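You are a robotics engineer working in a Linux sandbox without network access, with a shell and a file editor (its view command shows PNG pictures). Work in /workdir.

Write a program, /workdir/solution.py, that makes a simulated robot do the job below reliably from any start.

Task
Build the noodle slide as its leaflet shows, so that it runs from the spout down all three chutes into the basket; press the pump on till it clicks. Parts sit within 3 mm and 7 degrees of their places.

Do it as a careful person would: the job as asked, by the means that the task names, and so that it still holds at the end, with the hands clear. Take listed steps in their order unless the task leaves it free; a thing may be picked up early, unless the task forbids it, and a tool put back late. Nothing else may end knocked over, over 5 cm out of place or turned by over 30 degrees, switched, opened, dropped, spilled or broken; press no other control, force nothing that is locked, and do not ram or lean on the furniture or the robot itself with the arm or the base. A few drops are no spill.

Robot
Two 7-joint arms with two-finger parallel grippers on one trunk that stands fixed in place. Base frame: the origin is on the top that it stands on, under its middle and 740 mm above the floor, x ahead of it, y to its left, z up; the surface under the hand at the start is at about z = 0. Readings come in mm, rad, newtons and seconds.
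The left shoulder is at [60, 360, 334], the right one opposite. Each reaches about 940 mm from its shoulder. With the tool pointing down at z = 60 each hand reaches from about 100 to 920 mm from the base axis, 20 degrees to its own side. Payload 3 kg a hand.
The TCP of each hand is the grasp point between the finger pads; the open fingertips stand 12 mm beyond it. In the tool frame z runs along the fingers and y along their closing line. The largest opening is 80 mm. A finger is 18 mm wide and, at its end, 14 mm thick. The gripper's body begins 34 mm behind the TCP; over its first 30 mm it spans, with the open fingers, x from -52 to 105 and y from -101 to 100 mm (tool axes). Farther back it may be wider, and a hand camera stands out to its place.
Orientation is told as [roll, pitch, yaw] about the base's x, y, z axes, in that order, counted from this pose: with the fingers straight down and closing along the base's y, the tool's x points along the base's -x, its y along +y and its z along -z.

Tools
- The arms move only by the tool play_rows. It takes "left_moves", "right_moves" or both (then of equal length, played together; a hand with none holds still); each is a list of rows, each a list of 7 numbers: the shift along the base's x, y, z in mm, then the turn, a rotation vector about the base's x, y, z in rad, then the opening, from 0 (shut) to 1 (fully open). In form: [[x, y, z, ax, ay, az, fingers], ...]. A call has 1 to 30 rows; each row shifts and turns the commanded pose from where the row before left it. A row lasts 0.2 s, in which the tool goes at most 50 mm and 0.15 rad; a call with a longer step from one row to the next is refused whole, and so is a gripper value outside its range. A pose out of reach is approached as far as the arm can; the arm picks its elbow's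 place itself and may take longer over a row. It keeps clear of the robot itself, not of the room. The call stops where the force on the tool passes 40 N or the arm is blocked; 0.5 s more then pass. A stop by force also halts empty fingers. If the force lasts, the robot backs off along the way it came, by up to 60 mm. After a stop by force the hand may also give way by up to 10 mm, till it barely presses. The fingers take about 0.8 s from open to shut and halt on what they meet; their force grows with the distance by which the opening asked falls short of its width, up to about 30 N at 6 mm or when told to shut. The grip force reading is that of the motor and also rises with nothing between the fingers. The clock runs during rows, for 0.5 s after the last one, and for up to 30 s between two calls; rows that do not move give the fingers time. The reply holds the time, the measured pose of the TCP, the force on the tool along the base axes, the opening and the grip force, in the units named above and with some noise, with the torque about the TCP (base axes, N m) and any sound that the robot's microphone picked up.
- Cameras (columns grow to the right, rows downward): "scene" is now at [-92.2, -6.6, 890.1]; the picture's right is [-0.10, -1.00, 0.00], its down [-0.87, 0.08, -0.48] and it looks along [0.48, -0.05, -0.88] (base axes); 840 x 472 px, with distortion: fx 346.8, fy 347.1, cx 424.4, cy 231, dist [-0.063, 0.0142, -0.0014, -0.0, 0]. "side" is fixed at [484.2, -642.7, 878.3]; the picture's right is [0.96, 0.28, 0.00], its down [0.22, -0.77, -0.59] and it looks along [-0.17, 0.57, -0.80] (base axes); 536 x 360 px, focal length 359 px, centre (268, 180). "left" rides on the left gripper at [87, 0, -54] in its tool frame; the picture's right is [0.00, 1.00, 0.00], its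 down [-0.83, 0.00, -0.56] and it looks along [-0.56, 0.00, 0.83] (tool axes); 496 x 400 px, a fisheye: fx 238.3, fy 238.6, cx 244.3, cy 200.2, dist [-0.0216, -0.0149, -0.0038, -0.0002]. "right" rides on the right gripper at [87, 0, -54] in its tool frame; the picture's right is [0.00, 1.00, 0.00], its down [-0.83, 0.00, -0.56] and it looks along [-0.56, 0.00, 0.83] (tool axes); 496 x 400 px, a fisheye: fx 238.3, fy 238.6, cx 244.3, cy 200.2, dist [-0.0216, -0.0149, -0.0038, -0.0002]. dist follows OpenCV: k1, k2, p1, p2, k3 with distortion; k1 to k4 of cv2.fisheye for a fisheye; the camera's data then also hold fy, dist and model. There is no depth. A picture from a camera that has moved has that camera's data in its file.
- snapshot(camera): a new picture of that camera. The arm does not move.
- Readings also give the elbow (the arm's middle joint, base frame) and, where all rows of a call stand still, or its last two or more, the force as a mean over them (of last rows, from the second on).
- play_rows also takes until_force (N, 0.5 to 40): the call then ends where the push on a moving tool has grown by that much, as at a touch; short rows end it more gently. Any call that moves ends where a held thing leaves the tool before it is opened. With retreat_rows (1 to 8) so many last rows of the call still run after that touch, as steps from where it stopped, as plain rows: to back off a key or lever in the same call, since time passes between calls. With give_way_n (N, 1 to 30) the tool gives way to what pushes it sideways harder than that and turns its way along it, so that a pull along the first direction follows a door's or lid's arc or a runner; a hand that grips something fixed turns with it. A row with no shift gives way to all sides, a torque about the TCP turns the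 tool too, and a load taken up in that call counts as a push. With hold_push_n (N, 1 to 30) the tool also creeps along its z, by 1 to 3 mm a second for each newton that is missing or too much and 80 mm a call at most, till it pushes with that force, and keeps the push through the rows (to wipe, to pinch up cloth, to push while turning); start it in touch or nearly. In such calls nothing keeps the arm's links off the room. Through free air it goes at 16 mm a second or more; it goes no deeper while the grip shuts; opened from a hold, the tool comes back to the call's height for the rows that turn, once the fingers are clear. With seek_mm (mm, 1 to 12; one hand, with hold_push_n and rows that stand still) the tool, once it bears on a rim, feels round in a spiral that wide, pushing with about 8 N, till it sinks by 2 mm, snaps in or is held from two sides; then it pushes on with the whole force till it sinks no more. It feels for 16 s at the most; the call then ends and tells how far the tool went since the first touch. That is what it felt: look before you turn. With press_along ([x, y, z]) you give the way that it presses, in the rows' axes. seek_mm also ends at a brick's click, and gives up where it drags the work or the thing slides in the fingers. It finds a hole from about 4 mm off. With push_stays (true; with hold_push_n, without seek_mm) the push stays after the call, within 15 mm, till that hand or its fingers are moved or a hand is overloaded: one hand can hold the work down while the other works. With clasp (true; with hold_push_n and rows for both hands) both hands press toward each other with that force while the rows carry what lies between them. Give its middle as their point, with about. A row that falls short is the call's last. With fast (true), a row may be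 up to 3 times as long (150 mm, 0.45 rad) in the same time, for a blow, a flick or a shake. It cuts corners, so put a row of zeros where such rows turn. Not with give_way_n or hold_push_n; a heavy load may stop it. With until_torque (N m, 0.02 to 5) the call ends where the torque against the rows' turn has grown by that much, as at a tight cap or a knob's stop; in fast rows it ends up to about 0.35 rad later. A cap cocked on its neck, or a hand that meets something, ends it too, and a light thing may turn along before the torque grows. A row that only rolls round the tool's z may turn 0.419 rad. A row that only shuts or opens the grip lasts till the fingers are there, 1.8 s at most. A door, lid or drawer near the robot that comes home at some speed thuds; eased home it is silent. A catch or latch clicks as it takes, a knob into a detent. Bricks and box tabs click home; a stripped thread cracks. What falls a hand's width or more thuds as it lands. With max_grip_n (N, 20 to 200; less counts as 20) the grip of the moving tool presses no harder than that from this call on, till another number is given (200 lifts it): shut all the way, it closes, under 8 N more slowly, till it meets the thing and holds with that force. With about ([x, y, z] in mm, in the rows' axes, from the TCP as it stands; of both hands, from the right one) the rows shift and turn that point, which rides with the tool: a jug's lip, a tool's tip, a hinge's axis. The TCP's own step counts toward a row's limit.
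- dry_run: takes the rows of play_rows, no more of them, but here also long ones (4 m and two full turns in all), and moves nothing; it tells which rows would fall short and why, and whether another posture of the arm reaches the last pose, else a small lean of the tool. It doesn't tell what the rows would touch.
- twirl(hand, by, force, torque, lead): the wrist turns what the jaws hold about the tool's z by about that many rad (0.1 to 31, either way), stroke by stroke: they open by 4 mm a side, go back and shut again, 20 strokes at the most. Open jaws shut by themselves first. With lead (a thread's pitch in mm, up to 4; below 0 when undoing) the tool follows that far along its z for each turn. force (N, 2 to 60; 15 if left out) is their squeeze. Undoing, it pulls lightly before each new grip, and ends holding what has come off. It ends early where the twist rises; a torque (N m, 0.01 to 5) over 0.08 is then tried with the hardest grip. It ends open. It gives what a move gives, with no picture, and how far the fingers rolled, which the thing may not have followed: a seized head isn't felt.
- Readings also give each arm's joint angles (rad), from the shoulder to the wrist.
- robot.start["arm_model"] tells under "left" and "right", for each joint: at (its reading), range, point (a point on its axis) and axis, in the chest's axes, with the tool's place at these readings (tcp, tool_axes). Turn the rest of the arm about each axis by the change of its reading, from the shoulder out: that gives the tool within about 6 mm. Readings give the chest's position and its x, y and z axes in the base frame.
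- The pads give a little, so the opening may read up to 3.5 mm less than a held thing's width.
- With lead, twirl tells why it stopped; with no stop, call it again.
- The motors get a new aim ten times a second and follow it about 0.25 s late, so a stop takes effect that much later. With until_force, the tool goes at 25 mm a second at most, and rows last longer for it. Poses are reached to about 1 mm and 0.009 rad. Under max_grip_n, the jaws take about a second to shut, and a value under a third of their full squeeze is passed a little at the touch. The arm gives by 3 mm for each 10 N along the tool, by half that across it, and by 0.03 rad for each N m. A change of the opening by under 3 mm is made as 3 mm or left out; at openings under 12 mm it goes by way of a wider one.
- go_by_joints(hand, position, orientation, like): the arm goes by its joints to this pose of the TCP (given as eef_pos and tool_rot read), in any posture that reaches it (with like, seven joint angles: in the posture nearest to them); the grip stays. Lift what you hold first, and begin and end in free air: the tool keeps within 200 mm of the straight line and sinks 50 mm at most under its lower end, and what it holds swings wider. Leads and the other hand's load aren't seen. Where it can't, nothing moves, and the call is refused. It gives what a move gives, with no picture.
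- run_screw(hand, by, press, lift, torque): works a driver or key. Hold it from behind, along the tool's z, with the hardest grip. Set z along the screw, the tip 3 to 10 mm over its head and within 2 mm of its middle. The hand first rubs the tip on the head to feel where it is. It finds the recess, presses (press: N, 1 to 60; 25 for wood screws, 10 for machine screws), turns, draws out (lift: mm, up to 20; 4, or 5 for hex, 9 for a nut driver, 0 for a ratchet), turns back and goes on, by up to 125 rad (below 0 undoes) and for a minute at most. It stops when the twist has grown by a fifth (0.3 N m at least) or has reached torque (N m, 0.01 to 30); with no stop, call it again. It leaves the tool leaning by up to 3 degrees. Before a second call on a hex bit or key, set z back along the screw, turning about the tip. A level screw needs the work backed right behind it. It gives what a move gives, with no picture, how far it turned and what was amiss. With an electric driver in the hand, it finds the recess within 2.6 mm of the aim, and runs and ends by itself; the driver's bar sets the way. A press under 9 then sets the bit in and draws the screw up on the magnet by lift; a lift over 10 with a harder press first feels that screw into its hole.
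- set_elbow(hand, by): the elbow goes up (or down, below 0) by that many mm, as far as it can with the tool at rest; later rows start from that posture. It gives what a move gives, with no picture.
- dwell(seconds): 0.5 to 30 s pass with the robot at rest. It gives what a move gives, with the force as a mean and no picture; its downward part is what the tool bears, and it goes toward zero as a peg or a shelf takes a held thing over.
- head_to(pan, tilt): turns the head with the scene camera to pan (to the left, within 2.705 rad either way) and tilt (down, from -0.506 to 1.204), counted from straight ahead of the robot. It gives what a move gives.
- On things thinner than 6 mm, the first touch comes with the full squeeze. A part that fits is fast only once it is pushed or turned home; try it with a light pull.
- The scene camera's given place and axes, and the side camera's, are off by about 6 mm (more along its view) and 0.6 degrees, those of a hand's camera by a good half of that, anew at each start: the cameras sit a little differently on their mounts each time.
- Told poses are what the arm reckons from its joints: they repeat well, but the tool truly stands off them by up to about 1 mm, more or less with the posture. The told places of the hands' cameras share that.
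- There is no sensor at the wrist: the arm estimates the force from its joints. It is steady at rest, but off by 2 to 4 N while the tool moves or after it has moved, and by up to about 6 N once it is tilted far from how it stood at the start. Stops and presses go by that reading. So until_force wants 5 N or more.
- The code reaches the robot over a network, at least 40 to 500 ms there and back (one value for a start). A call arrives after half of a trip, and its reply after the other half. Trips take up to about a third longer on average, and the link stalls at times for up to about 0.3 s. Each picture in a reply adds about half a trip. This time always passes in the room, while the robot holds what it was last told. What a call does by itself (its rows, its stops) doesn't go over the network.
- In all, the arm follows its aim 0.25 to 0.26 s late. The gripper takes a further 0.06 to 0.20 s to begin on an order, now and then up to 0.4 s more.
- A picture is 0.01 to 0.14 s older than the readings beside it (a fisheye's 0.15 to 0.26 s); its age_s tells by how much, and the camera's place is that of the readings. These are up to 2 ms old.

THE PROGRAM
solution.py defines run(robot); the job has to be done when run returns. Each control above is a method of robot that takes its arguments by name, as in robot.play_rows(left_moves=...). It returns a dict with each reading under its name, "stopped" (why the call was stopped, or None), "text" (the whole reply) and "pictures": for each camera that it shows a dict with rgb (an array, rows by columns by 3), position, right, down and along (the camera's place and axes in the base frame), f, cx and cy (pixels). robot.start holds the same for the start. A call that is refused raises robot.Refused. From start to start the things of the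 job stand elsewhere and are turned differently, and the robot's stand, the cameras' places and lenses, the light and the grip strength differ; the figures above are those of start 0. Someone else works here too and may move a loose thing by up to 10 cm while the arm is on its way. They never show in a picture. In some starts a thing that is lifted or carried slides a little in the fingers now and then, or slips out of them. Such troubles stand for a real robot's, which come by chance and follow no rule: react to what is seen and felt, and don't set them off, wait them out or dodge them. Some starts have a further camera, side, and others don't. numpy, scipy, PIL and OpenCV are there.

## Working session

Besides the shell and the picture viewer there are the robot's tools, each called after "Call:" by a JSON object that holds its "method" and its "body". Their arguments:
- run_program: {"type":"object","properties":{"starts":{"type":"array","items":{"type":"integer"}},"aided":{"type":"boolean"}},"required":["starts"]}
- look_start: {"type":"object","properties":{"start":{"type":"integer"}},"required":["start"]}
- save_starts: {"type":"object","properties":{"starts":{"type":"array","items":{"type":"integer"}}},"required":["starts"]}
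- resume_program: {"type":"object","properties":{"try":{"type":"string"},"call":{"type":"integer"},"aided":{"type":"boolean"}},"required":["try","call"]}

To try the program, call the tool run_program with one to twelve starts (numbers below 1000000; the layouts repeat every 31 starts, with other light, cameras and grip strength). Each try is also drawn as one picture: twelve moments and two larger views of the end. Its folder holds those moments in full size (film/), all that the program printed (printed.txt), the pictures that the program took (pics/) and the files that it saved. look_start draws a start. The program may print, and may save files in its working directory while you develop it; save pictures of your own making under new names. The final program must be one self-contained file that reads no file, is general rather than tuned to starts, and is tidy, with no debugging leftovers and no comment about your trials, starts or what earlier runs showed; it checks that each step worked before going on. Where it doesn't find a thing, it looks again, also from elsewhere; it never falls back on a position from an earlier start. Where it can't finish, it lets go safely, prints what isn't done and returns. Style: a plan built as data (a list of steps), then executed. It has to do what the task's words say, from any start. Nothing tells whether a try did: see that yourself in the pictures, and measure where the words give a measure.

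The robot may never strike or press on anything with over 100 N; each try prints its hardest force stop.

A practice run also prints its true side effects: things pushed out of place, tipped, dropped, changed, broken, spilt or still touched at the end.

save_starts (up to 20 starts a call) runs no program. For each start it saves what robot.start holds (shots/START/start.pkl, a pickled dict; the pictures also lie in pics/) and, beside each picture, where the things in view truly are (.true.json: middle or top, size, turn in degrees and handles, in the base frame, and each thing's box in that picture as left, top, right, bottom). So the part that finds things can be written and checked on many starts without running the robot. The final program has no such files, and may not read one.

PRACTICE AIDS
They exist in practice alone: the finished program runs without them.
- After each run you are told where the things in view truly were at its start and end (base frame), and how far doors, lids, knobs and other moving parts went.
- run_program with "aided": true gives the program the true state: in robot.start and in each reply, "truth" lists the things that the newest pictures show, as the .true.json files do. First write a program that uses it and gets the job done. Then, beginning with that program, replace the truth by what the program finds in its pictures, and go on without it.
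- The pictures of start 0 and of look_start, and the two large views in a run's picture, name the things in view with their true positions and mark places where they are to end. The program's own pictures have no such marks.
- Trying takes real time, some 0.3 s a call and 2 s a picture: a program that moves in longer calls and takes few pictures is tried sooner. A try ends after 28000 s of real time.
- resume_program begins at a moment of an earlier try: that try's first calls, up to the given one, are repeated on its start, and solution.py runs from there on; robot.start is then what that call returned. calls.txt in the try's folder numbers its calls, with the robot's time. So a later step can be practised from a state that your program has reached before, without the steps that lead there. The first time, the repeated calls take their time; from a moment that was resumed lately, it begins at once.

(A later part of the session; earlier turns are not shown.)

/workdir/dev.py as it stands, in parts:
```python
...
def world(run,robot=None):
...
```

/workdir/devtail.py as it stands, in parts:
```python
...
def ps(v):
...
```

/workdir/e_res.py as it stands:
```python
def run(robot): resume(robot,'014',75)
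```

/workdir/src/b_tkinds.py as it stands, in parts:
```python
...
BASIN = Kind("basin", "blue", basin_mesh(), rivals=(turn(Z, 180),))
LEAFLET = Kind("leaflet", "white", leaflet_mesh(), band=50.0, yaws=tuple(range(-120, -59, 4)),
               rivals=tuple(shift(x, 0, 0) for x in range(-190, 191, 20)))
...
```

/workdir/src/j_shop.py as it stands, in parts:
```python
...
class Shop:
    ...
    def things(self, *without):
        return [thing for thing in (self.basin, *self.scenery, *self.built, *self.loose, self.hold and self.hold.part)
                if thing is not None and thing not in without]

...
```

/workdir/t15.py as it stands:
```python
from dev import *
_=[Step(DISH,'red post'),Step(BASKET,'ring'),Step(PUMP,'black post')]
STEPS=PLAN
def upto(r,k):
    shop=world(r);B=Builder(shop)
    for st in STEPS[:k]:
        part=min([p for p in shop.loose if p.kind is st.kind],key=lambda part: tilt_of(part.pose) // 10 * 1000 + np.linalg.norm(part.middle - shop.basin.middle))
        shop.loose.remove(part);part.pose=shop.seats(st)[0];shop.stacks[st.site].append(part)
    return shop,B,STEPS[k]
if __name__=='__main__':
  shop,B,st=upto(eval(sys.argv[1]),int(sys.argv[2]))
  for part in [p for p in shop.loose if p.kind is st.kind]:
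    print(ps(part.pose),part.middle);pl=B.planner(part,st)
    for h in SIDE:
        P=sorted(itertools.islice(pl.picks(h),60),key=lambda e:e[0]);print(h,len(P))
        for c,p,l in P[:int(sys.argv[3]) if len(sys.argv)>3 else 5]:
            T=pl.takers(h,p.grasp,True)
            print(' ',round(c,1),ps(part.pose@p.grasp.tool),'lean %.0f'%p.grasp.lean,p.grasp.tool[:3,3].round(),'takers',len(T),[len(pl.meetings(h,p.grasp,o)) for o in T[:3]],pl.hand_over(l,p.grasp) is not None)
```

```bash
cd /workdir && export OMP_NUM_THREADS=1 OPENBLAS_NUM_THREADS=1 && kill -- -$(cat /tmp/bash_jobs.1000/bcc39369e940/pid); tail -3 /tmp/bash_jobs.1000/bcc39369e940/stdout; python - <<'E'
from dev import *
for t in world(5).things():
    if t.kind in(BASIN,LEAFLET): print(t.kind.name,ps(t.pose))
E
for a in "3 2" "3 10" "3 13" "18 10" "21 11"; do echo == $a; timeout 100 python t15.py $a 3; done
```

```text
18 di:r0/0 ba:r12/12(7s) pu:l13/105 jo:r0/0 ch:l25/25 jo:r0/0 jo:r15/15 ch:l10/10 jo:l0/0 jo:r16/105 jo:FAIL ch:l5/5 ri:l0/0 sp:l0/0
21 di:r4/75 ba:r13/12 pu:l15/105 jo:l0/0 ch:r5/5 jo:r0/0 jo:r0/0 ch:l5/5 jo:l15/15 jo:l15/105 jo:r13/105 ch:FAIL ri:r0/0 sp:r0/0
23 di:r0/0 ba:r13/12(6s) pu:l15/105 jo:l15/15 ch:l5/5 jo:r15/15 jo:l0/0 ch:l10/10 jo:l17/105 jo:l17/105 jo:r14/75 ch:l47/120 ri:l0/0 sp:l0/0
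basin (322.5 92.9 0.2 y-84.8 t0.0)
leaflet (462.6 86.3 0.0 y85.9 t0.0)
== 3 2
(269.9 -401.4 28.2 y-120.6 t90.2) [ 254.77 -426.74   28.06]
left 1
  8.4 (251.4 -429.2 34.2 y-122.9 t20.9) lean 105 [-6. -2. 33.] takers 0 [] False
right 0
== 3 10
(522.4 -414.1 14.2 y2.3 t88.8) [ 550.33 -415.39   14.81]
left 0
right 5
  0.9 (533.9 -414.6 16.4 y177.3 t13.8) lean 75 [-2.  0. 12.] takers 0 [] False
  2.6 (533.3 -414.6 16.5 y177.3 t1.2) lean 90 [-2.  0. 11.] takers 0 [] False
  3.1 (554.3 -415.6 16.9 y177.3 t1.2) lean 90 [-2.  0. 32.] takers 0 [] False
== 3 13
(279.5 441.8 13.0 y40.9 t89.4) [285.14 465.68   9.94]
left 0
right 0
== 18 10
(502.7 -153.7 15.6 y-89.6 t91.3) [ 503.19 -181.66   14.98]
left 8
  2.4 (502.9 -165.3 17.3 y-88.9 t16.3) lean 75 [-2. -0. 12.] takers 0 [] False
  3.1 (502.9 -165.3 17.3 y91.1 t16.3) lean 75 [-2. -0. 12.] takers 0 [] False
  3.4 (502.9 -164.7 17.4 y-88.9 t1.3) lean 90 [-2. -0. 11.] takers 0 [] False
right 11
  1.5 (502.9 -165.3 17.3 y91.1 t16.3) lean 75 [-2. -0. 12.] takers 0 [] False
  1.8 (502.9 -165.3 17.3 y-88.9 t16.3) lean 75 [-2. -0. 12.] takers 0 [] False
  2.8 (502.9 -165.7 17.1 y-88.9 t31.3) lean 60 [-2. -0. 12.] takers 0 [] False
== 21 11
(234.8 360.5 21.5 y-130.2 t82.1) [216.65 377.26  24.94]
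left 0
right 0
```

```bash
cd /workdir && ls && wc -l src/* && cat build.py res.sh sub.py
```

```text
build.py
cal2.pkl
dev.py
devtail.py
e_1.py
e_2.py
e_res.py
e_survey.py
exp1.py
exp2.py
explib.py
gfit.py
mounts.pkl
pics
pv.py
ref.pkl
res.sh
runs
shapes_dev.py
shots
solution.py
src
start0
sub.py
t1.py
t10.py
t11.py
t12.py
t13.py
t14.py
t15.py
t16.py
t17.py
t18.py
t19.py
t2.py
t20.py
t21.py
t22.py
t23.py
t24.py
t25.py
t26.py
t27.py
t28.py
t3.py
t4.py
t5.py
t6.py
t7.py
t8.py
t9.py
tmp
tools.py
   98 src/a_geometry.py
  113 src/b_shapes.py
  114 src/b_tkinds.py
  186 src/c_arm.py
   34 src/d_colours.py
   96 src/d_views.py
  153 src/e_fit.py
  145 src/f_find.py
  101 src/g_rig.py
  121 src/h_room.py
  224 src/i_plan.py
  280 src/j_shop.py
  233 src/k_work.py
   40 src/l_job.py
 1938 total
import glob,sys,re
src=''.join(open(f).read() for f in sorted(glob.glob('/workdir/src/[a-w]_*.py')))
if len(sys.argv)>1 and sys.argv[1]=='final':
    src=''.join(l for l in src.splitlines(True) if '#DEV' not in l)
else:
    src+=open('/workdir/devtail.py').read()
    if len(sys.argv)>1: src+=open(sys.argv[1]).read()
    else: src+="\n_run=run\ndef run(robot): dev_run(robot,_run)\n"
open('/workdir/solution.py','w').write(src)
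compile(src,'solution.py','exec')
#!/bin/bash
# res.sh RUN CALL
echo "def run(robot): resume(robot,'$1',$2$3)" > e_res.py; python build.py e_res.py
def sub(f,a,b,n=1):
    f=f if '.' in f else __import__('glob').glob(f'/workdir/src/{f}*.py')[0]
    s=open(f).read()
    if s.count(a)<1 or (n and s.count(a)>1): print('!!! SUB FAILED',s.count(a),f,repr(a[:70]));return
    open(f,'w').write(s.replace(a,b))
def redef(f,start,end,new):
    """replaces from the text start up to (not including) the text end"""
    f=f if '.' in f else __import__('glob').glob(f'/workdir/src/{f}*.py')[0]
    s=open(f).read();i=s.find(start);j=s.find(end,i+1) if end else len(s)
    if i<0 or j<0: print('!!! REDEF FAILED',f,start,end);return
    open(f,'w').write(s[:i]+new+s[j:])
```

```bash
cd /workdir && cat src/a_geometry.py src/b_shapes.py src/b_tkinds.py src/c_arm.py
```

```text
import functools
import itertools
from dataclasses import dataclass, field

import cv2
import numpy as np
from scipy import ndimage
from scipy.spatial import cKDTree
from scipy.spatial.transform import Rotation

# ---------------------------------------------------------------------------
# Geometry. Lengths are in mm; a pose is a 4 x 4 matrix.
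# ---------------------------------------------------------------------------

X, Y, Z = np.eye(3)
FINGERS_DOWN = np.diag([-1.0, 1.0, -1.0, 1.0])


def unit(v):
    return v / (np.linalg.norm(v, axis=-1, keepdims=True) + 1e-12)


def shift(*offset):
    T = np.eye(4)
    T[:3, 3] = np.ravel(offset)
    return T


def spin(vector):
    """The pose that turns by a rotation vector."""
    T = np.eye(4)
    T[:3, :3] = cv2.Rodrigues(np.array(vector, float))[0]
    return T


def turn(axis, degrees):
    return spin(unit(np.asarray(axis, float)) * np.radians(degrees))


def frame(x, z, origin):
    """The pose with this z axis, and an x axis as near to x as can be."""
    z = unit(np.asarray(z, float))
    y = unit(np.cross(z, x))
    T = shift(origin)
    T[:3, :3] = np.column_stack([np.cross(y, z), y, z])
    return T


def inv(T):
    return np.linalg.inv(T)


def apply(T, points):
    return np.asarray(points) @ T[:3, :3].T + T[:3, 3]


def place_of(T):
    return T[:3, 3]


def nudged(T, step):
    """The pose shifted by step[:3] and turned by step[3:] about its origin."""
    return shift(place_of(T) + step[:3]) @ spin(step[3:]) @ shift(-place_of(T)) @ T


def step_between(A, B):
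    """The step that nudges A onto B."""
    vector = Rotation.from_matrix(B[:3, :3] @ A[:3, :3].T).as_rotvec()
    return np.concatenate([place_of(B) - place_of(A), vector])


def gap_between(A, B):
    """Distance in mm and angle in degrees between two poses."""
    step = step_between(A, B)
    return np.linalg.norm(step[:3]), np.degrees(np.linalg.norm(step[3:]))


def poses_between(A, B, mm, rad):
    """Evenly spaced poses after A, up to B."""
    step = step_between(A, B)
    count = int(max(np.linalg.norm(step[:3]) / mm, np.linalg.norm(step[3:]) / rad)) + 1
    return [nudged(A, step * (i + 1) / count) for i in range(count)]


def yaw_of(T):
    return np.degrees(np.arctan2(T[1, 0] - T[0, 1], T[0, 0] + T[1, 1]))


def tilt_of(T):
    return np.degrees(np.arccos(np.clip(T[2, 2], -1, 1)))


def upright(x, y, z, yaw):
    return shift(x, y, z) @ turn(Z, yaw)


def wrap(angle, period=360.0):
    return (angle + period / 2) % period - period / 2


# ---------------------------------------------------------------------------
# Shapes of the parts. Each has its origin in the middle of its foot, z up.
# ---------------------------------------------------------------------------

PEG_LENGTH = 14.0
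COLOURS = ("green", "blue", "red", "yellow", "dark", "straw", "white", "pale", "any")


class Mesh:
    """Coloured sheets of quads, with samples along their edges (to fit) and on their faces (to collide)."""

    def __init__(self, *sheets, spacing=2.5):
        triangles, edges, colours, skin = [], [], [], {}
        for colour, grid in sheets:
            a, b, c, d = grid[:-1, :-1], grid[:-1, 1:], grid[1:, 1:], grid[1:, :-1]
            normals = unit(np.cross(c - a, d - b))
            triangles += [np.stack(t, axis=2).reshape(-1, 3, 3) for t in ((a, b, c), (a, c, d))]
            rings = np.concatenate([normals[:1], normals, normals[-1:]])
            closed = np.allclose(grid[:, 0], grid[:, -1])
            ends = (normals[:, -1:], normals[:, :1]) if closed else (normals[:, :1], normals[:, -1:])
            columns = np.concatenate([ends[0], normals, ends[1]], axis=1)
            last = -1 if closed else None
            edges += [np.stack([grid[:, :-1], grid[:, 1:], rings[:-1], rings[1:]], axis=2).reshape(-1, 4, 3),
                      np.stack([grid[:-1], grid[1:], columns[:, :-1], columns[:, 1:]], axis=2)[:, :last].reshape(-1, 4, 3)]
            colours += [COLOURS.index(colour)] * (len(edges[-1]) + len(edges[-2]))
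            for quad in np.stack([a, b, c, d], axis=2).reshape(-1, 4, 3):
                sides = np.linalg.norm(quad - np.roll(quad, -1, axis=0), axis=1)
                s, t = (np.linspace(0, 1, int(max(sides[i], sides[i + 2]) / spacing) + 2) for i in (0, 1))
                s, t = s[:, None, None], t[None, :, None]
                patch = (1 - t) * ((1 - s) * quad[0] + s * quad[1]) + t * ((1 - s) * quad[3] + s * quad[2])
                skin.setdefault(colour, []).append(patch.reshape(-1, 3))
        triangles = np.concatenate(triangles)
        normals = np.cross(triangles[:, 1] - triangles[:, 0], triangles[:, 2] - triangles[:, 0])
        solid = np.linalg.norm(normals, axis=1) > 1e-6
        self.triangles, self.normals = triangles[solid], unit(normals[solid])
        self._sample_edges(np.concatenate(edges), np.array(colours), spacing)
        self.patches = {colour: thinned(np.concatenate(points), spacing) for colour, points in skin.items()}
        self.skin = np.concatenate(list(self.patches.values()))
        self.corners = np.unique(self.triangles.reshape(-1, 3).round(3), axis=0)
        self.middle = (self.corners.min(axis=0) + self.corners.max(axis=0)) / 2
        self.radius = np.linalg.norm(self.corners - self.middle, axis=1).max()

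    def _sample_edges(self, edges, colours, spacing):
        length = np.linalg.norm(edges[:, 1] - edges[:, 0], axis=1)
        bend = np.sum(edges[:, 2] * edges[:, 3], axis=1)
        keep = (length > 0.1) & (bend < 0.9999)
        edges, length, bend, colours = edges[keep], length[keep], bend[keep], colours[keep]
        count = np.maximum(np.round(length / spacing), 1).astype(int)
        index = np.repeat(np.arange(len(edges)), count)
        along = np.concatenate([(np.arange(n) + 0.5) / n for n in count])[:, None]
        self.edge_points = edges[index, 0] * (1 - along) + edges[index, 1] * along
        self.edge_spans = ((edges[:, 1] - edges[:, 0]) / count[:, None])[index]
        self.edge_faces = edges[index, 2:]
        self.edge_sharp = bend[index] < 0.8
        self.edge_colours = colours[index]

    def depth(self, eye, rays):
        """How far unit rays from the eye go till they meet the mesh (inf where they miss)."""
        corners = self.triangles - eye
        offsets = np.sum(corners[:, 0] * self.normals, axis=1)
        facing = offsets < 0
        corners, offsets, normals = corners[facing], offsets[facing], self.normals[facing]
        sides = np.cross(corners, np.roll(corners, -1, axis=1)).astype(np.float32)
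        single = rays.astype(np.float32)
        ray, face = np.nonzero((single @ sides[:, 0].T <= 0) & (single @ sides[:, 1].T <= 0)
                               & (single @ sides[:, 2].T <= 0))
        depth = np.full(len(rays), np.inf)
        np.minimum.at(depth, ray, np.abs(offsets[face] / (np.sum(rays[ray] * normals[face], axis=1) - 1e-9)))
        return depth


def thinned(points, spacing):
    """One of the points from each cube of this size."""
    return points[np.unique(np.floor(points / spacing).astype(int), axis=0, return_index=True)[1]]


def lathe(profile, sides=24, sweep=(0, 360)):
    """A profile of (radius, height), listed with the solid on its left, turned about z."""
    radius, height = np.transpose(profile)[:, :, None]
    angle = np.radians(np.linspace(*sweep, sides + 1))
    return np.stack(np.broadcast_arrays(radius * np.cos(angle), radius * np.sin(angle), height), axis=2)


def square(profile):
    """Like lathe, with a square section; the profile gives half widths."""
    return lathe([(r * np.sqrt(2), z) for r, z in profile], 4, (45, 405))


def tray(half_x, half_y, profile):
    """Like lathe, drawn out to a rectangle with round corners."""
    quarters = [lathe(profile, 3, (90 * k, 90 * k + 90)) + [sx * half_x, sy * half_y, 0]
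                for k, (sx, sy) in enumerate([(1, 1), (-1, 1), (-1, -1), (1, -1)])]
    return np.concatenate(quarters + [quarters[0][:, :1]], axis=1)


def peg(z):
    return square([(6, z), (6, z + PEG_LENGTH - 1.5), (4.5, z + PEG_LENGTH), (0, z + PEG_LENGTH)])


def socket():
    """The mouth of the socket in a part's foot."""
    return square([(0, -0.05), (6.4, -0.05), (6.4, 0.05)])


def trough(start, end, outer, inner):
    """The lower half of a pipe that runs along x."""
    angle = np.radians(np.linspace(180, 360, 13))
    arc = np.column_stack([np.zeros(13), np.cos(angle), np.sin(angle)])
    section = np.concatenate([arc * outer, arc[::-1] * inner, arc[:1] * outer])
    core = np.concatenate([arc, arc[::-1], arc[:1]]) * (outer + inner) / 2
    return np.stack([core + X * start, section + X * start, section + X * end, core + X * end])


@dataclass(eq=False)
class Grip:
    """A way to take a part: the pads' middle on the origin of the pose, closing along its y."""
    pose: np.ndarray
    width: float
    pitches: tuple          # degrees by which the hand may lean about the closing line
    cost: float = 0.0
    all_round: bool = True  # it may be turned about the part's axis


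@dataclass(eq=False)
class Kind:
    name: str
    colour: str             # what it is looked for by
    mesh: Mesh
    attitudes: tuple = ((0, 0),)    # (roll, pitch) in degrees, in which it can come to rest
    grips: tuple = ()
    rivals: tuple = ()      # moves of it that leave it looking much the same
    count: int = 1
    round_body: bool = False
    keyed: bool = False     # round, but for a square socket
    top: float = 0.0        # height of the face under its peg
    band: float = 200.0     # it is looked for up to this height
    yaws: tuple = ()        # the ways it can face, if not all


POSTS = {"black post": ("dark", -108.0, 70.0), "red post": ("red", -30.0, 8.0),
         "first green post": ("green", 37.5, -70.0), "second green post": ("green", 90.0, 17.5),
         "third green post": ("green", 2.5, 70.0)}
POST_TOP, BASIN_FLOOR, RING = 36.0, 4.0, (-76.0, -62.0)
CHUTE_AXIS = shift(0, 0, 42.3) @ turn(Y, 5)
TUMBLED = tuple((0, pitch) for pitch in (0, 23, 45, 65, 90, 112))
STEEP, SIDEWAYS = (0, 15, 30, 45), (60, 75, 90, 105, 120, 135, 150, 180)


def cylinder(radius, low, high, sides=24):
    return lathe([(0, low), (radius, low), (radius, high), (0, high)], sides)


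def basin_mesh():
    sheets = [("blue", tray(123.65, 98.25, [(0, 0), (8, 0), (11, 34.3), (8.8, 34.3), (5.8, BASIN_FLOOR)]))]
    for colour, x, y in POSTS.values():
        sheets += [(colour, cylinder(15.45, 0, POST_TOP) + [x, y, 0]), (colour, peg(POST_TOP) + [x, y, 0])]
    around = np.radians(np.arange(-90, 271, 30))
    tube = np.column_stack([32.2 + 2 * np.cos(around), 11.9 + 2 * np.sin(around)])
    return Mesh(*sheets, ("white", lathe(tube) + [*RING, 0]), spacing=3.5)


def leaflet_mesh():
    section = np.array([[0, -97, 5], [0, -95, 4], [0, 56, 265], [0, 54, 266], [0, -97, 5]], float)
    core = np.tile(section[:4].mean(axis=0), (5, 1))
    return Mesh(("white", np.stack([core - X * 210, section - X * 210, section + X * 210, core + X * 210])), spacing=7)


def chute_mesh():
    end_plate = lathe([(0, -87.5), (19.5, -87.5), (19.5, -85.5), (0, -85.5)], 12, (-90, 90))
    return Mesh(("green", apply(CHUTE_AXIS, trough(-87.5, 87.4, 20.0, 16.9))),
                ("green", apply(CHUTE_AXIS @ turn(Y, 90), end_plate)),
                ("green", cylinder(12.7, 0, 23)), spacing=3)


def spout_mesh():
    nozzle = lathe([(0, 12.7), (5.6, 12.7), (5.6, 28.5), (3, 32), (0, 32)], 12) + [42.3, 0, 0]
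    return Mesh(("yellow", cylinder(13.6, 0, 35.7)), ("yellow", nozzle),
                ("yellow", apply(shift(0, 0, 28.2) @ turn(Y, 90), cylinder(5.5, 10, 42, 12))))


def dish_mesh():
    bowl = lathe([(0, 0), (13.9, 0), (13.9, 15.1), (26.9, 34.3), (21, 28.9)])
    return Mesh(("red", bowl), ("any", lathe([(21, 28.9), (0, 28.9)])), ("any", socket()))


def basket_mesh():
    profile = [(0, 0), (28.9, 0), (38, 49.6), (41.1, 50.5), (38.1, 50.6), (26.9, 2.7), (0, 2.7)]
    return Mesh(("straw", lathe(profile, 32)), spacing=3)


def pad_mesh():
    """The back half of a finger's pad, in the tool frame with the hand shut."""
    outline = np.array([[1, 0, -1], [-1, 0, -1], [-1, 0, 1], [1, 0, 1], [1, 0, -1]]) * [9.8, 0, 7.07]
    return Mesh(("dark", np.stack([outline + 3 * Y, outline + 9.2 * Y, 0 * outline + 9.2 * Y]) + 1.33 * Z), spacing=1)


def pegged_kind(name, colour, peg_colour, radius, height, low_grip, **more):
    grips = (Grip(shift(0, 0, height - 10), 2 * radius, STEEP), Grip(shift(0, 0, low_grip), 2 * radius, SIDEWAYS),
             Grip(shift(0, 0, height - 10), 2 * radius, SIDEWAYS[:4], 3.0))
    mesh = Mesh((colour, cylinder(radius, 0, height)), (peg_colour, peg(height)), ("any", socket()))
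    end_for_end = shift(0, 0, height) @ turn(X, 180)
    return Kind(name, colour, mesh, grips=grips, rivals=(end_for_end,), round_body=True, keyed=True, top=height, **more)


PAD = Kind("pad", "dark", pad_mesh())
BASIN = Kind("basin", "blue", basin_mesh(), rivals=(turn(Z, 180),))
LEAFLET = Kind("leaflet", "white", leaflet_mesh(), band=50.0, yaws=tuple(range(-120, -59, 4)),
               rivals=tuple(shift(x, 0, 0) for x in range(-190, 191, 20)))
JOINT = pegged_kind("joint", "green", "pale", 15.05, 42.0, 11, attitudes=TUMBLED, count=6)
PUMP = pegged_kind("pump", "dark", "dark", 20.0, 45.0, 12, attitudes=TUMBLED)
RISER = pegged_kind("riser", "white", "white", 12.0, 140.0, 80)
DISH = Kind("dish", "red", dish_mesh(), ((0, 0), (0, 30), (0, 69), (0, 180)), round_body=True, keyed=True,
            grips=(Grip(shift(0, 0, 33.5), 53.6, (0, 15, 30)), Grip(shift(0, 0, 5.5), 27.8, (75, 90, 105, 120, 150, 180))))
BASKET = Kind("basket", "straw", basket_mesh(), ((0, 0), (0, 13), (0, 76)), round_body=True,
              grips=(Grip(shift(0, 36, 39) @ turn(X, -12.5), 5.0, (0, 15, 30, 45)),))
SPOUT = Kind("spout", "yellow", spout_mesh(),
             ((0, 0), (0, 22), (0, -22), (25, 0), (-25, 0), (90, 10), (-90, 10), (180, 0)),
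             grips=(Grip(shift(0, 0, 26), 27.6, STEEP), Grip(shift(0, 0, 9), 27.6, SIDEWAYS)))
CHUTE = Kind("chute", "green", chute_mesh(),
             ((0, 0), (0, 12), (0, -14), (0, -24), (22, 0), (-22, 0), (80, 0), (-80, 0), (180, -5)),
             grips=(*(Grip(CHUTE_AXIS @ shift(x, 0, -1), 40.0, (0, 15, 30), abs(x) / 20, all_round=False)
                      for x in (0, -20, 20, -40, 40)),
                    Grip(shift(0, 0, 8) @ turn(Z, 90), 25.6, SIDEWAYS, all_round=False)),
             rivals=(turn(Z, 180), CHUTE_AXIS @ turn(Z, 180) @ inv(CHUTE_AXIS)), count=3)
PARTS = (BASKET, DISH, PUMP, SPOUT, CHUTE, JOINT, RISER)


# ---------------------------------------------------------------------------
# The robot's own shape and kinematics
# ---------------------------------------------------------------------------

MAX_OPENING = 80.0
CAMERA_ON_TOOL = frame(Y, [-0.5623, 0.0, 0.8269], [86.6, 0.0, -53.4])

# Boxes in the tool frame, as (lowest corner, highest corner).
PALM_BOXES = np.array([
    [[-20, -101, -60], [20, 101, -34]],
    [[-30, -102, -110], [30, 102, -52]],
    [[-52, -19, -83], [-28, 19, -44]],
    [[-46, -46, -250], [46, 46, -105]],
    [[-32, -92, -162], [32, 100, -105]],
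    [[28, -7, -98], [84, 7, -66]],
    [[75, -15, -82], [112, 15, -46]],
], float)
CAMERA_BOXES = [5, 6]
FINGER_BOXES = np.array([
    [[-9, 0, -7], [9, 14.5, 12]],
    [[-10, 3, -17], [10, 21, -7]],
    [[-10.5, 4, -35], [10.5, 26.5, -17]],
], float)
HAND_EXTENT = np.array([[[-52, -102, -250], [112, 102, 12]]], float)
PAD_MIDDLE = 2.0
FAR = 25.0              # gaps count up to here


@functools.lru_cache
def hand_boxes(opening):
    one = FINGER_BOXES + Y * opening / 2
    other = one.copy()
    other[:, :, 1] = -one[:, ::-1, 1]
    return np.concatenate([PALM_BOXES, one, other])


def box_corners(boxes):
    return np.concatenate([list(itertools.product(*box.T)) for box in boxes])


@functools.cache
def hand_skin(opening):
    """Points on the hand's faces."""
    points = []
    for low, high in hand_boxes(opening):
        grid = np.array(list(itertools.product(*(np.linspace(a, b, int((b - a) / 8) + 2) for a, b in zip(low, high)))))
        points.append(grid[((grid == low) | (grid == high)).any(axis=1)])
    return np.concatenate(points)


def box_distances(points, boxes):
    """How far each point is from the nearest box."""
    points = np.ascontiguousarray(points.T)
    outside = np.maximum(np.maximum(boxes[:, 0, :, None] - points, points - boxes[:, 1, :, None]), 0)
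    return np.sqrt((outside * outside).sum(axis=1).min(axis=0))


class Cloud:
    """Points, kept in small clusters so that those near a hand are quickly found."""

    def __init__(self, points):
        self.tree = cKDTree(points)
        self.clusters = points[np.pad(self.tree.indices, (0, -len(points) % 24), "edge")].reshape(-1, 24, 3)
        self.centres = self.clusters.mean(axis=1)
        self.radii = np.linalg.norm(self.clusters - self.centres[:, None], axis=2).max(axis=1)

    def gap(self, tool, opening):
        """The gap to a hand, up to FAR."""
        axes, place, boxes = tool[:3, :3], place_of(tool), hand_boxes(opening)
        near = box_distances((self.centres - place) @ axes, HAND_EXTENT) - self.radii < FAR
        distances, radii = box_distances((self.centres[near] - place) @ axes, boxes), self.radii[near]
        points = self.clusters[near][distances - radii < (distances + radii).min(initial=FAR)].reshape(-1, 3)
        return box_distances((points - place) @ axes, boxes).min(initial=FAR)


class Arm:
    """Kinematics of one arm, for many postures at once, and balls that enclose its links."""

    def __init__(self, start, side):
        model = start["arm_model"][side]
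        chest = shift(start["chest position"])
        chest[:3, :3] = np.transpose(start["chest axes"])
        self.at = np.array(model["at"])
        self.low, self.high = np.transpose(model["range"])
        self.points = apply(chest, model["point"])
        self.axes = unit(np.array(model["axis"]) @ chest[:3, :3].T)
        self.tool = chest @ frame(model["tool_axes"][0], model["tool_axes"][2], model["tcp"])
        self.shoulder = self.points[1]
        self.sense = np.sign(self.axes[0, 2])
        self.twists = np.zeros((7, 4, 4))
        self.twists[:, :3, :3] = np.cross(np.eye(3), self.axes[:, None])
        self.twists[:, :3, 3] = np.cross(self.points, self.axes)
        self._enclose_links()

    def _enclose_links(self):
        _, shoulder, bend, elbow, wrist, _, flange = self.points
        _, pitch2, _, pitch4, roll5, pitch6, _ = self.axes
        upper = unit(bend - shoulder)
        fore = roll5 * np.sign(roll5 @ (wrist - elbow))
        along = self.tool[:3, 2]
        balls = [(0, shoulder - Z * d, 62) for d in (280, 220, 160, 100)]
        balls += [(0, shoulder - pitch2 * d, 60) for d in (20, 75)]
        balls += [(1, shoulder + pitch2 * d, 60) for d in (20, 75)]
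        balls += [(1, shoulder + upper * d, 60) for d in (110, 170)]
        balls += [(2, bend - upper * d, 57) for d in (90, 40)]
        balls += [(2, elbow + pitch4 * d, 55) for d in (15, 60)]
        balls += [(3, elbow - pitch4 * d, 55) for d in (15, 60)]
        balls += [(3, wrist - fore * d, 58) for d in (330, 280)]
        balls += [(4, wrist - fore * a + pitch6 * b, r) for a, b, r in
                  ((220, 0, 60), (175, 45, 50), (120, 80, 36), (70, 88, 36), (0, 45, 58), (0, 78, 54))]
        balls += [(5, wrist, 52), (5, flange - along * 100, 52), (5, flange - along * 140, 52)]
        balls += [(6, flange - along * 40, 48)]
        self.ball_link = np.array([b[0] for b in balls])
        self.ball_centre = np.array([[*b[1], 1.0] for b in balls])
        self.ball_radius = np.array([b[2] for b in balls], float)

    def links(self, q):
        """How each link has moved since the model's readings: (postures, 7, 4, 4)."""
        angle = (np.atleast_2d(q) - self.at)[:, :, None, None]
        moved = np.eye(4) + np.sin(angle) * self.twists + (1 - np.cos(angle)) * (self.twists @ self.twists)
        for i in range(1, 7):
            moved[:, i] = moved[:, i - 1] @ moved[:, i]
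        return moved

    def tools(self, q):
        return self.links(q)[:, 6] @ self.tool

    def balls(self, q):
        return (self.links(q)[:, self.ball_link, :3] @ self.ball_centre[:, :, None])[..., 0]

    def solve(self, q, goals, rounds):
        """Least joint motion from q towards tool poses; also tells which were reached."""
        q = np.array(np.atleast_2d(q), float)
        lever = 250.0
        for k in range(rounds + 1):
            moved = self.links(q)
            tool = moved[:, 6] @ self.tool
            twist = Rotation.from_matrix(goals[..., :3, :3] @ tool[:, :3, :3].transpose(0, 2, 1)).as_rotvec()
            error = np.hstack([(goals[..., :3, 3] - tool[:, :3, 3]) / lever, twist])
            size = np.linalg.norm(error, axis=1, keepdims=True)
            if k == rounds or size.max() < 1e-3:
                break
            axes = (moved[:, :, :3, :3] @ self.axes[:, :, None])[..., 0]
            points = (moved[:, :, :3, :3] @ self.points[:, :, None])[..., 0] + moved[:, :, :3, 3]
            J = np.concatenate([np.cross(axes, tool[:, None, :3, 3] - points) / lever, axes], axis=2)
            error *= np.minimum(1, 0.5 / (size + 1e-9))
            for _ in range(2):
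                normal = J.transpose(0, 2, 1) @ J + 2e-3 * np.eye(6)
                step = (J @ np.linalg.solve(normal, error[:, :, None]))[..., 0]
                pinned = ((q >= self.high) & (step > 0)) | ((q <= self.low) & (step < 0))
                if not pinned.any():
                    break
                J = J * ~pinned[:, :, None]
            q = np.clip(q + step, self.low, self.high)
        return q, size[:, 0] < 5e-3

    def follow(self, q, poses):
        """The postures in which the arm goes through the poses, or None where it can't."""
        postures = []
        for pose in poses:
            (q,), (reached,) = self.solve(q, pose, 5)
            if not reached or self.slack(q) < 0.03:
                return None
            postures.append(q)
        return np.array(postures)

    def postures(self, goals, swings=(0.0, -0.6, 0.6, -1.2, 1.2)):
        """Postures with the elbow swung to either side: (goals, swings, 7), and which reach."""
        goals = np.repeat(np.reshape(goals, (-1, 4, 4)), len(swings), axis=0)
        swing = np.resize(swings, len(goals))
        flange = goals[:, :3, 3] - 200 * goals[:, :3, 2] - self.shoulder
        bearing = np.arctan2(flange[:, 1], flange[:, 0])
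        far = np.clip((np.hypot(flange[:, 0], flange[:, 1]) - 300) / 450, 0, 1)
        yaw = np.arctan2(-goals[:, 1, 0] - goals[:, 0, 1], goals[:, 1, 1] - goals[:, 0, 0])
        middle = (self.low[6] + self.high[6]) / 2
        roll = middle + wrap(self.sense * (bearing - yaw) - middle, 2 * np.pi)
        seeds = np.column_stack([self.sense * bearing + 0.9 * swing, 0.2 + 0.6 * far + 0.3 * np.abs(swing),
                                 -swing, 2.6 - 1.3 * far, 0.7 * swing, np.full(len(goals), 1.0), roll])
        q, reached = self.solve(np.clip(seeds, self.low, self.high), goals, 30)
        return q.reshape(-1, len(swings), 7), reached.reshape(-1, len(swings))

    def slack(self, q):
        """How far the tightest joint is from its end, in rad."""
        return np.minimum(q - self.low, self.high - q).min(axis=-1)
```

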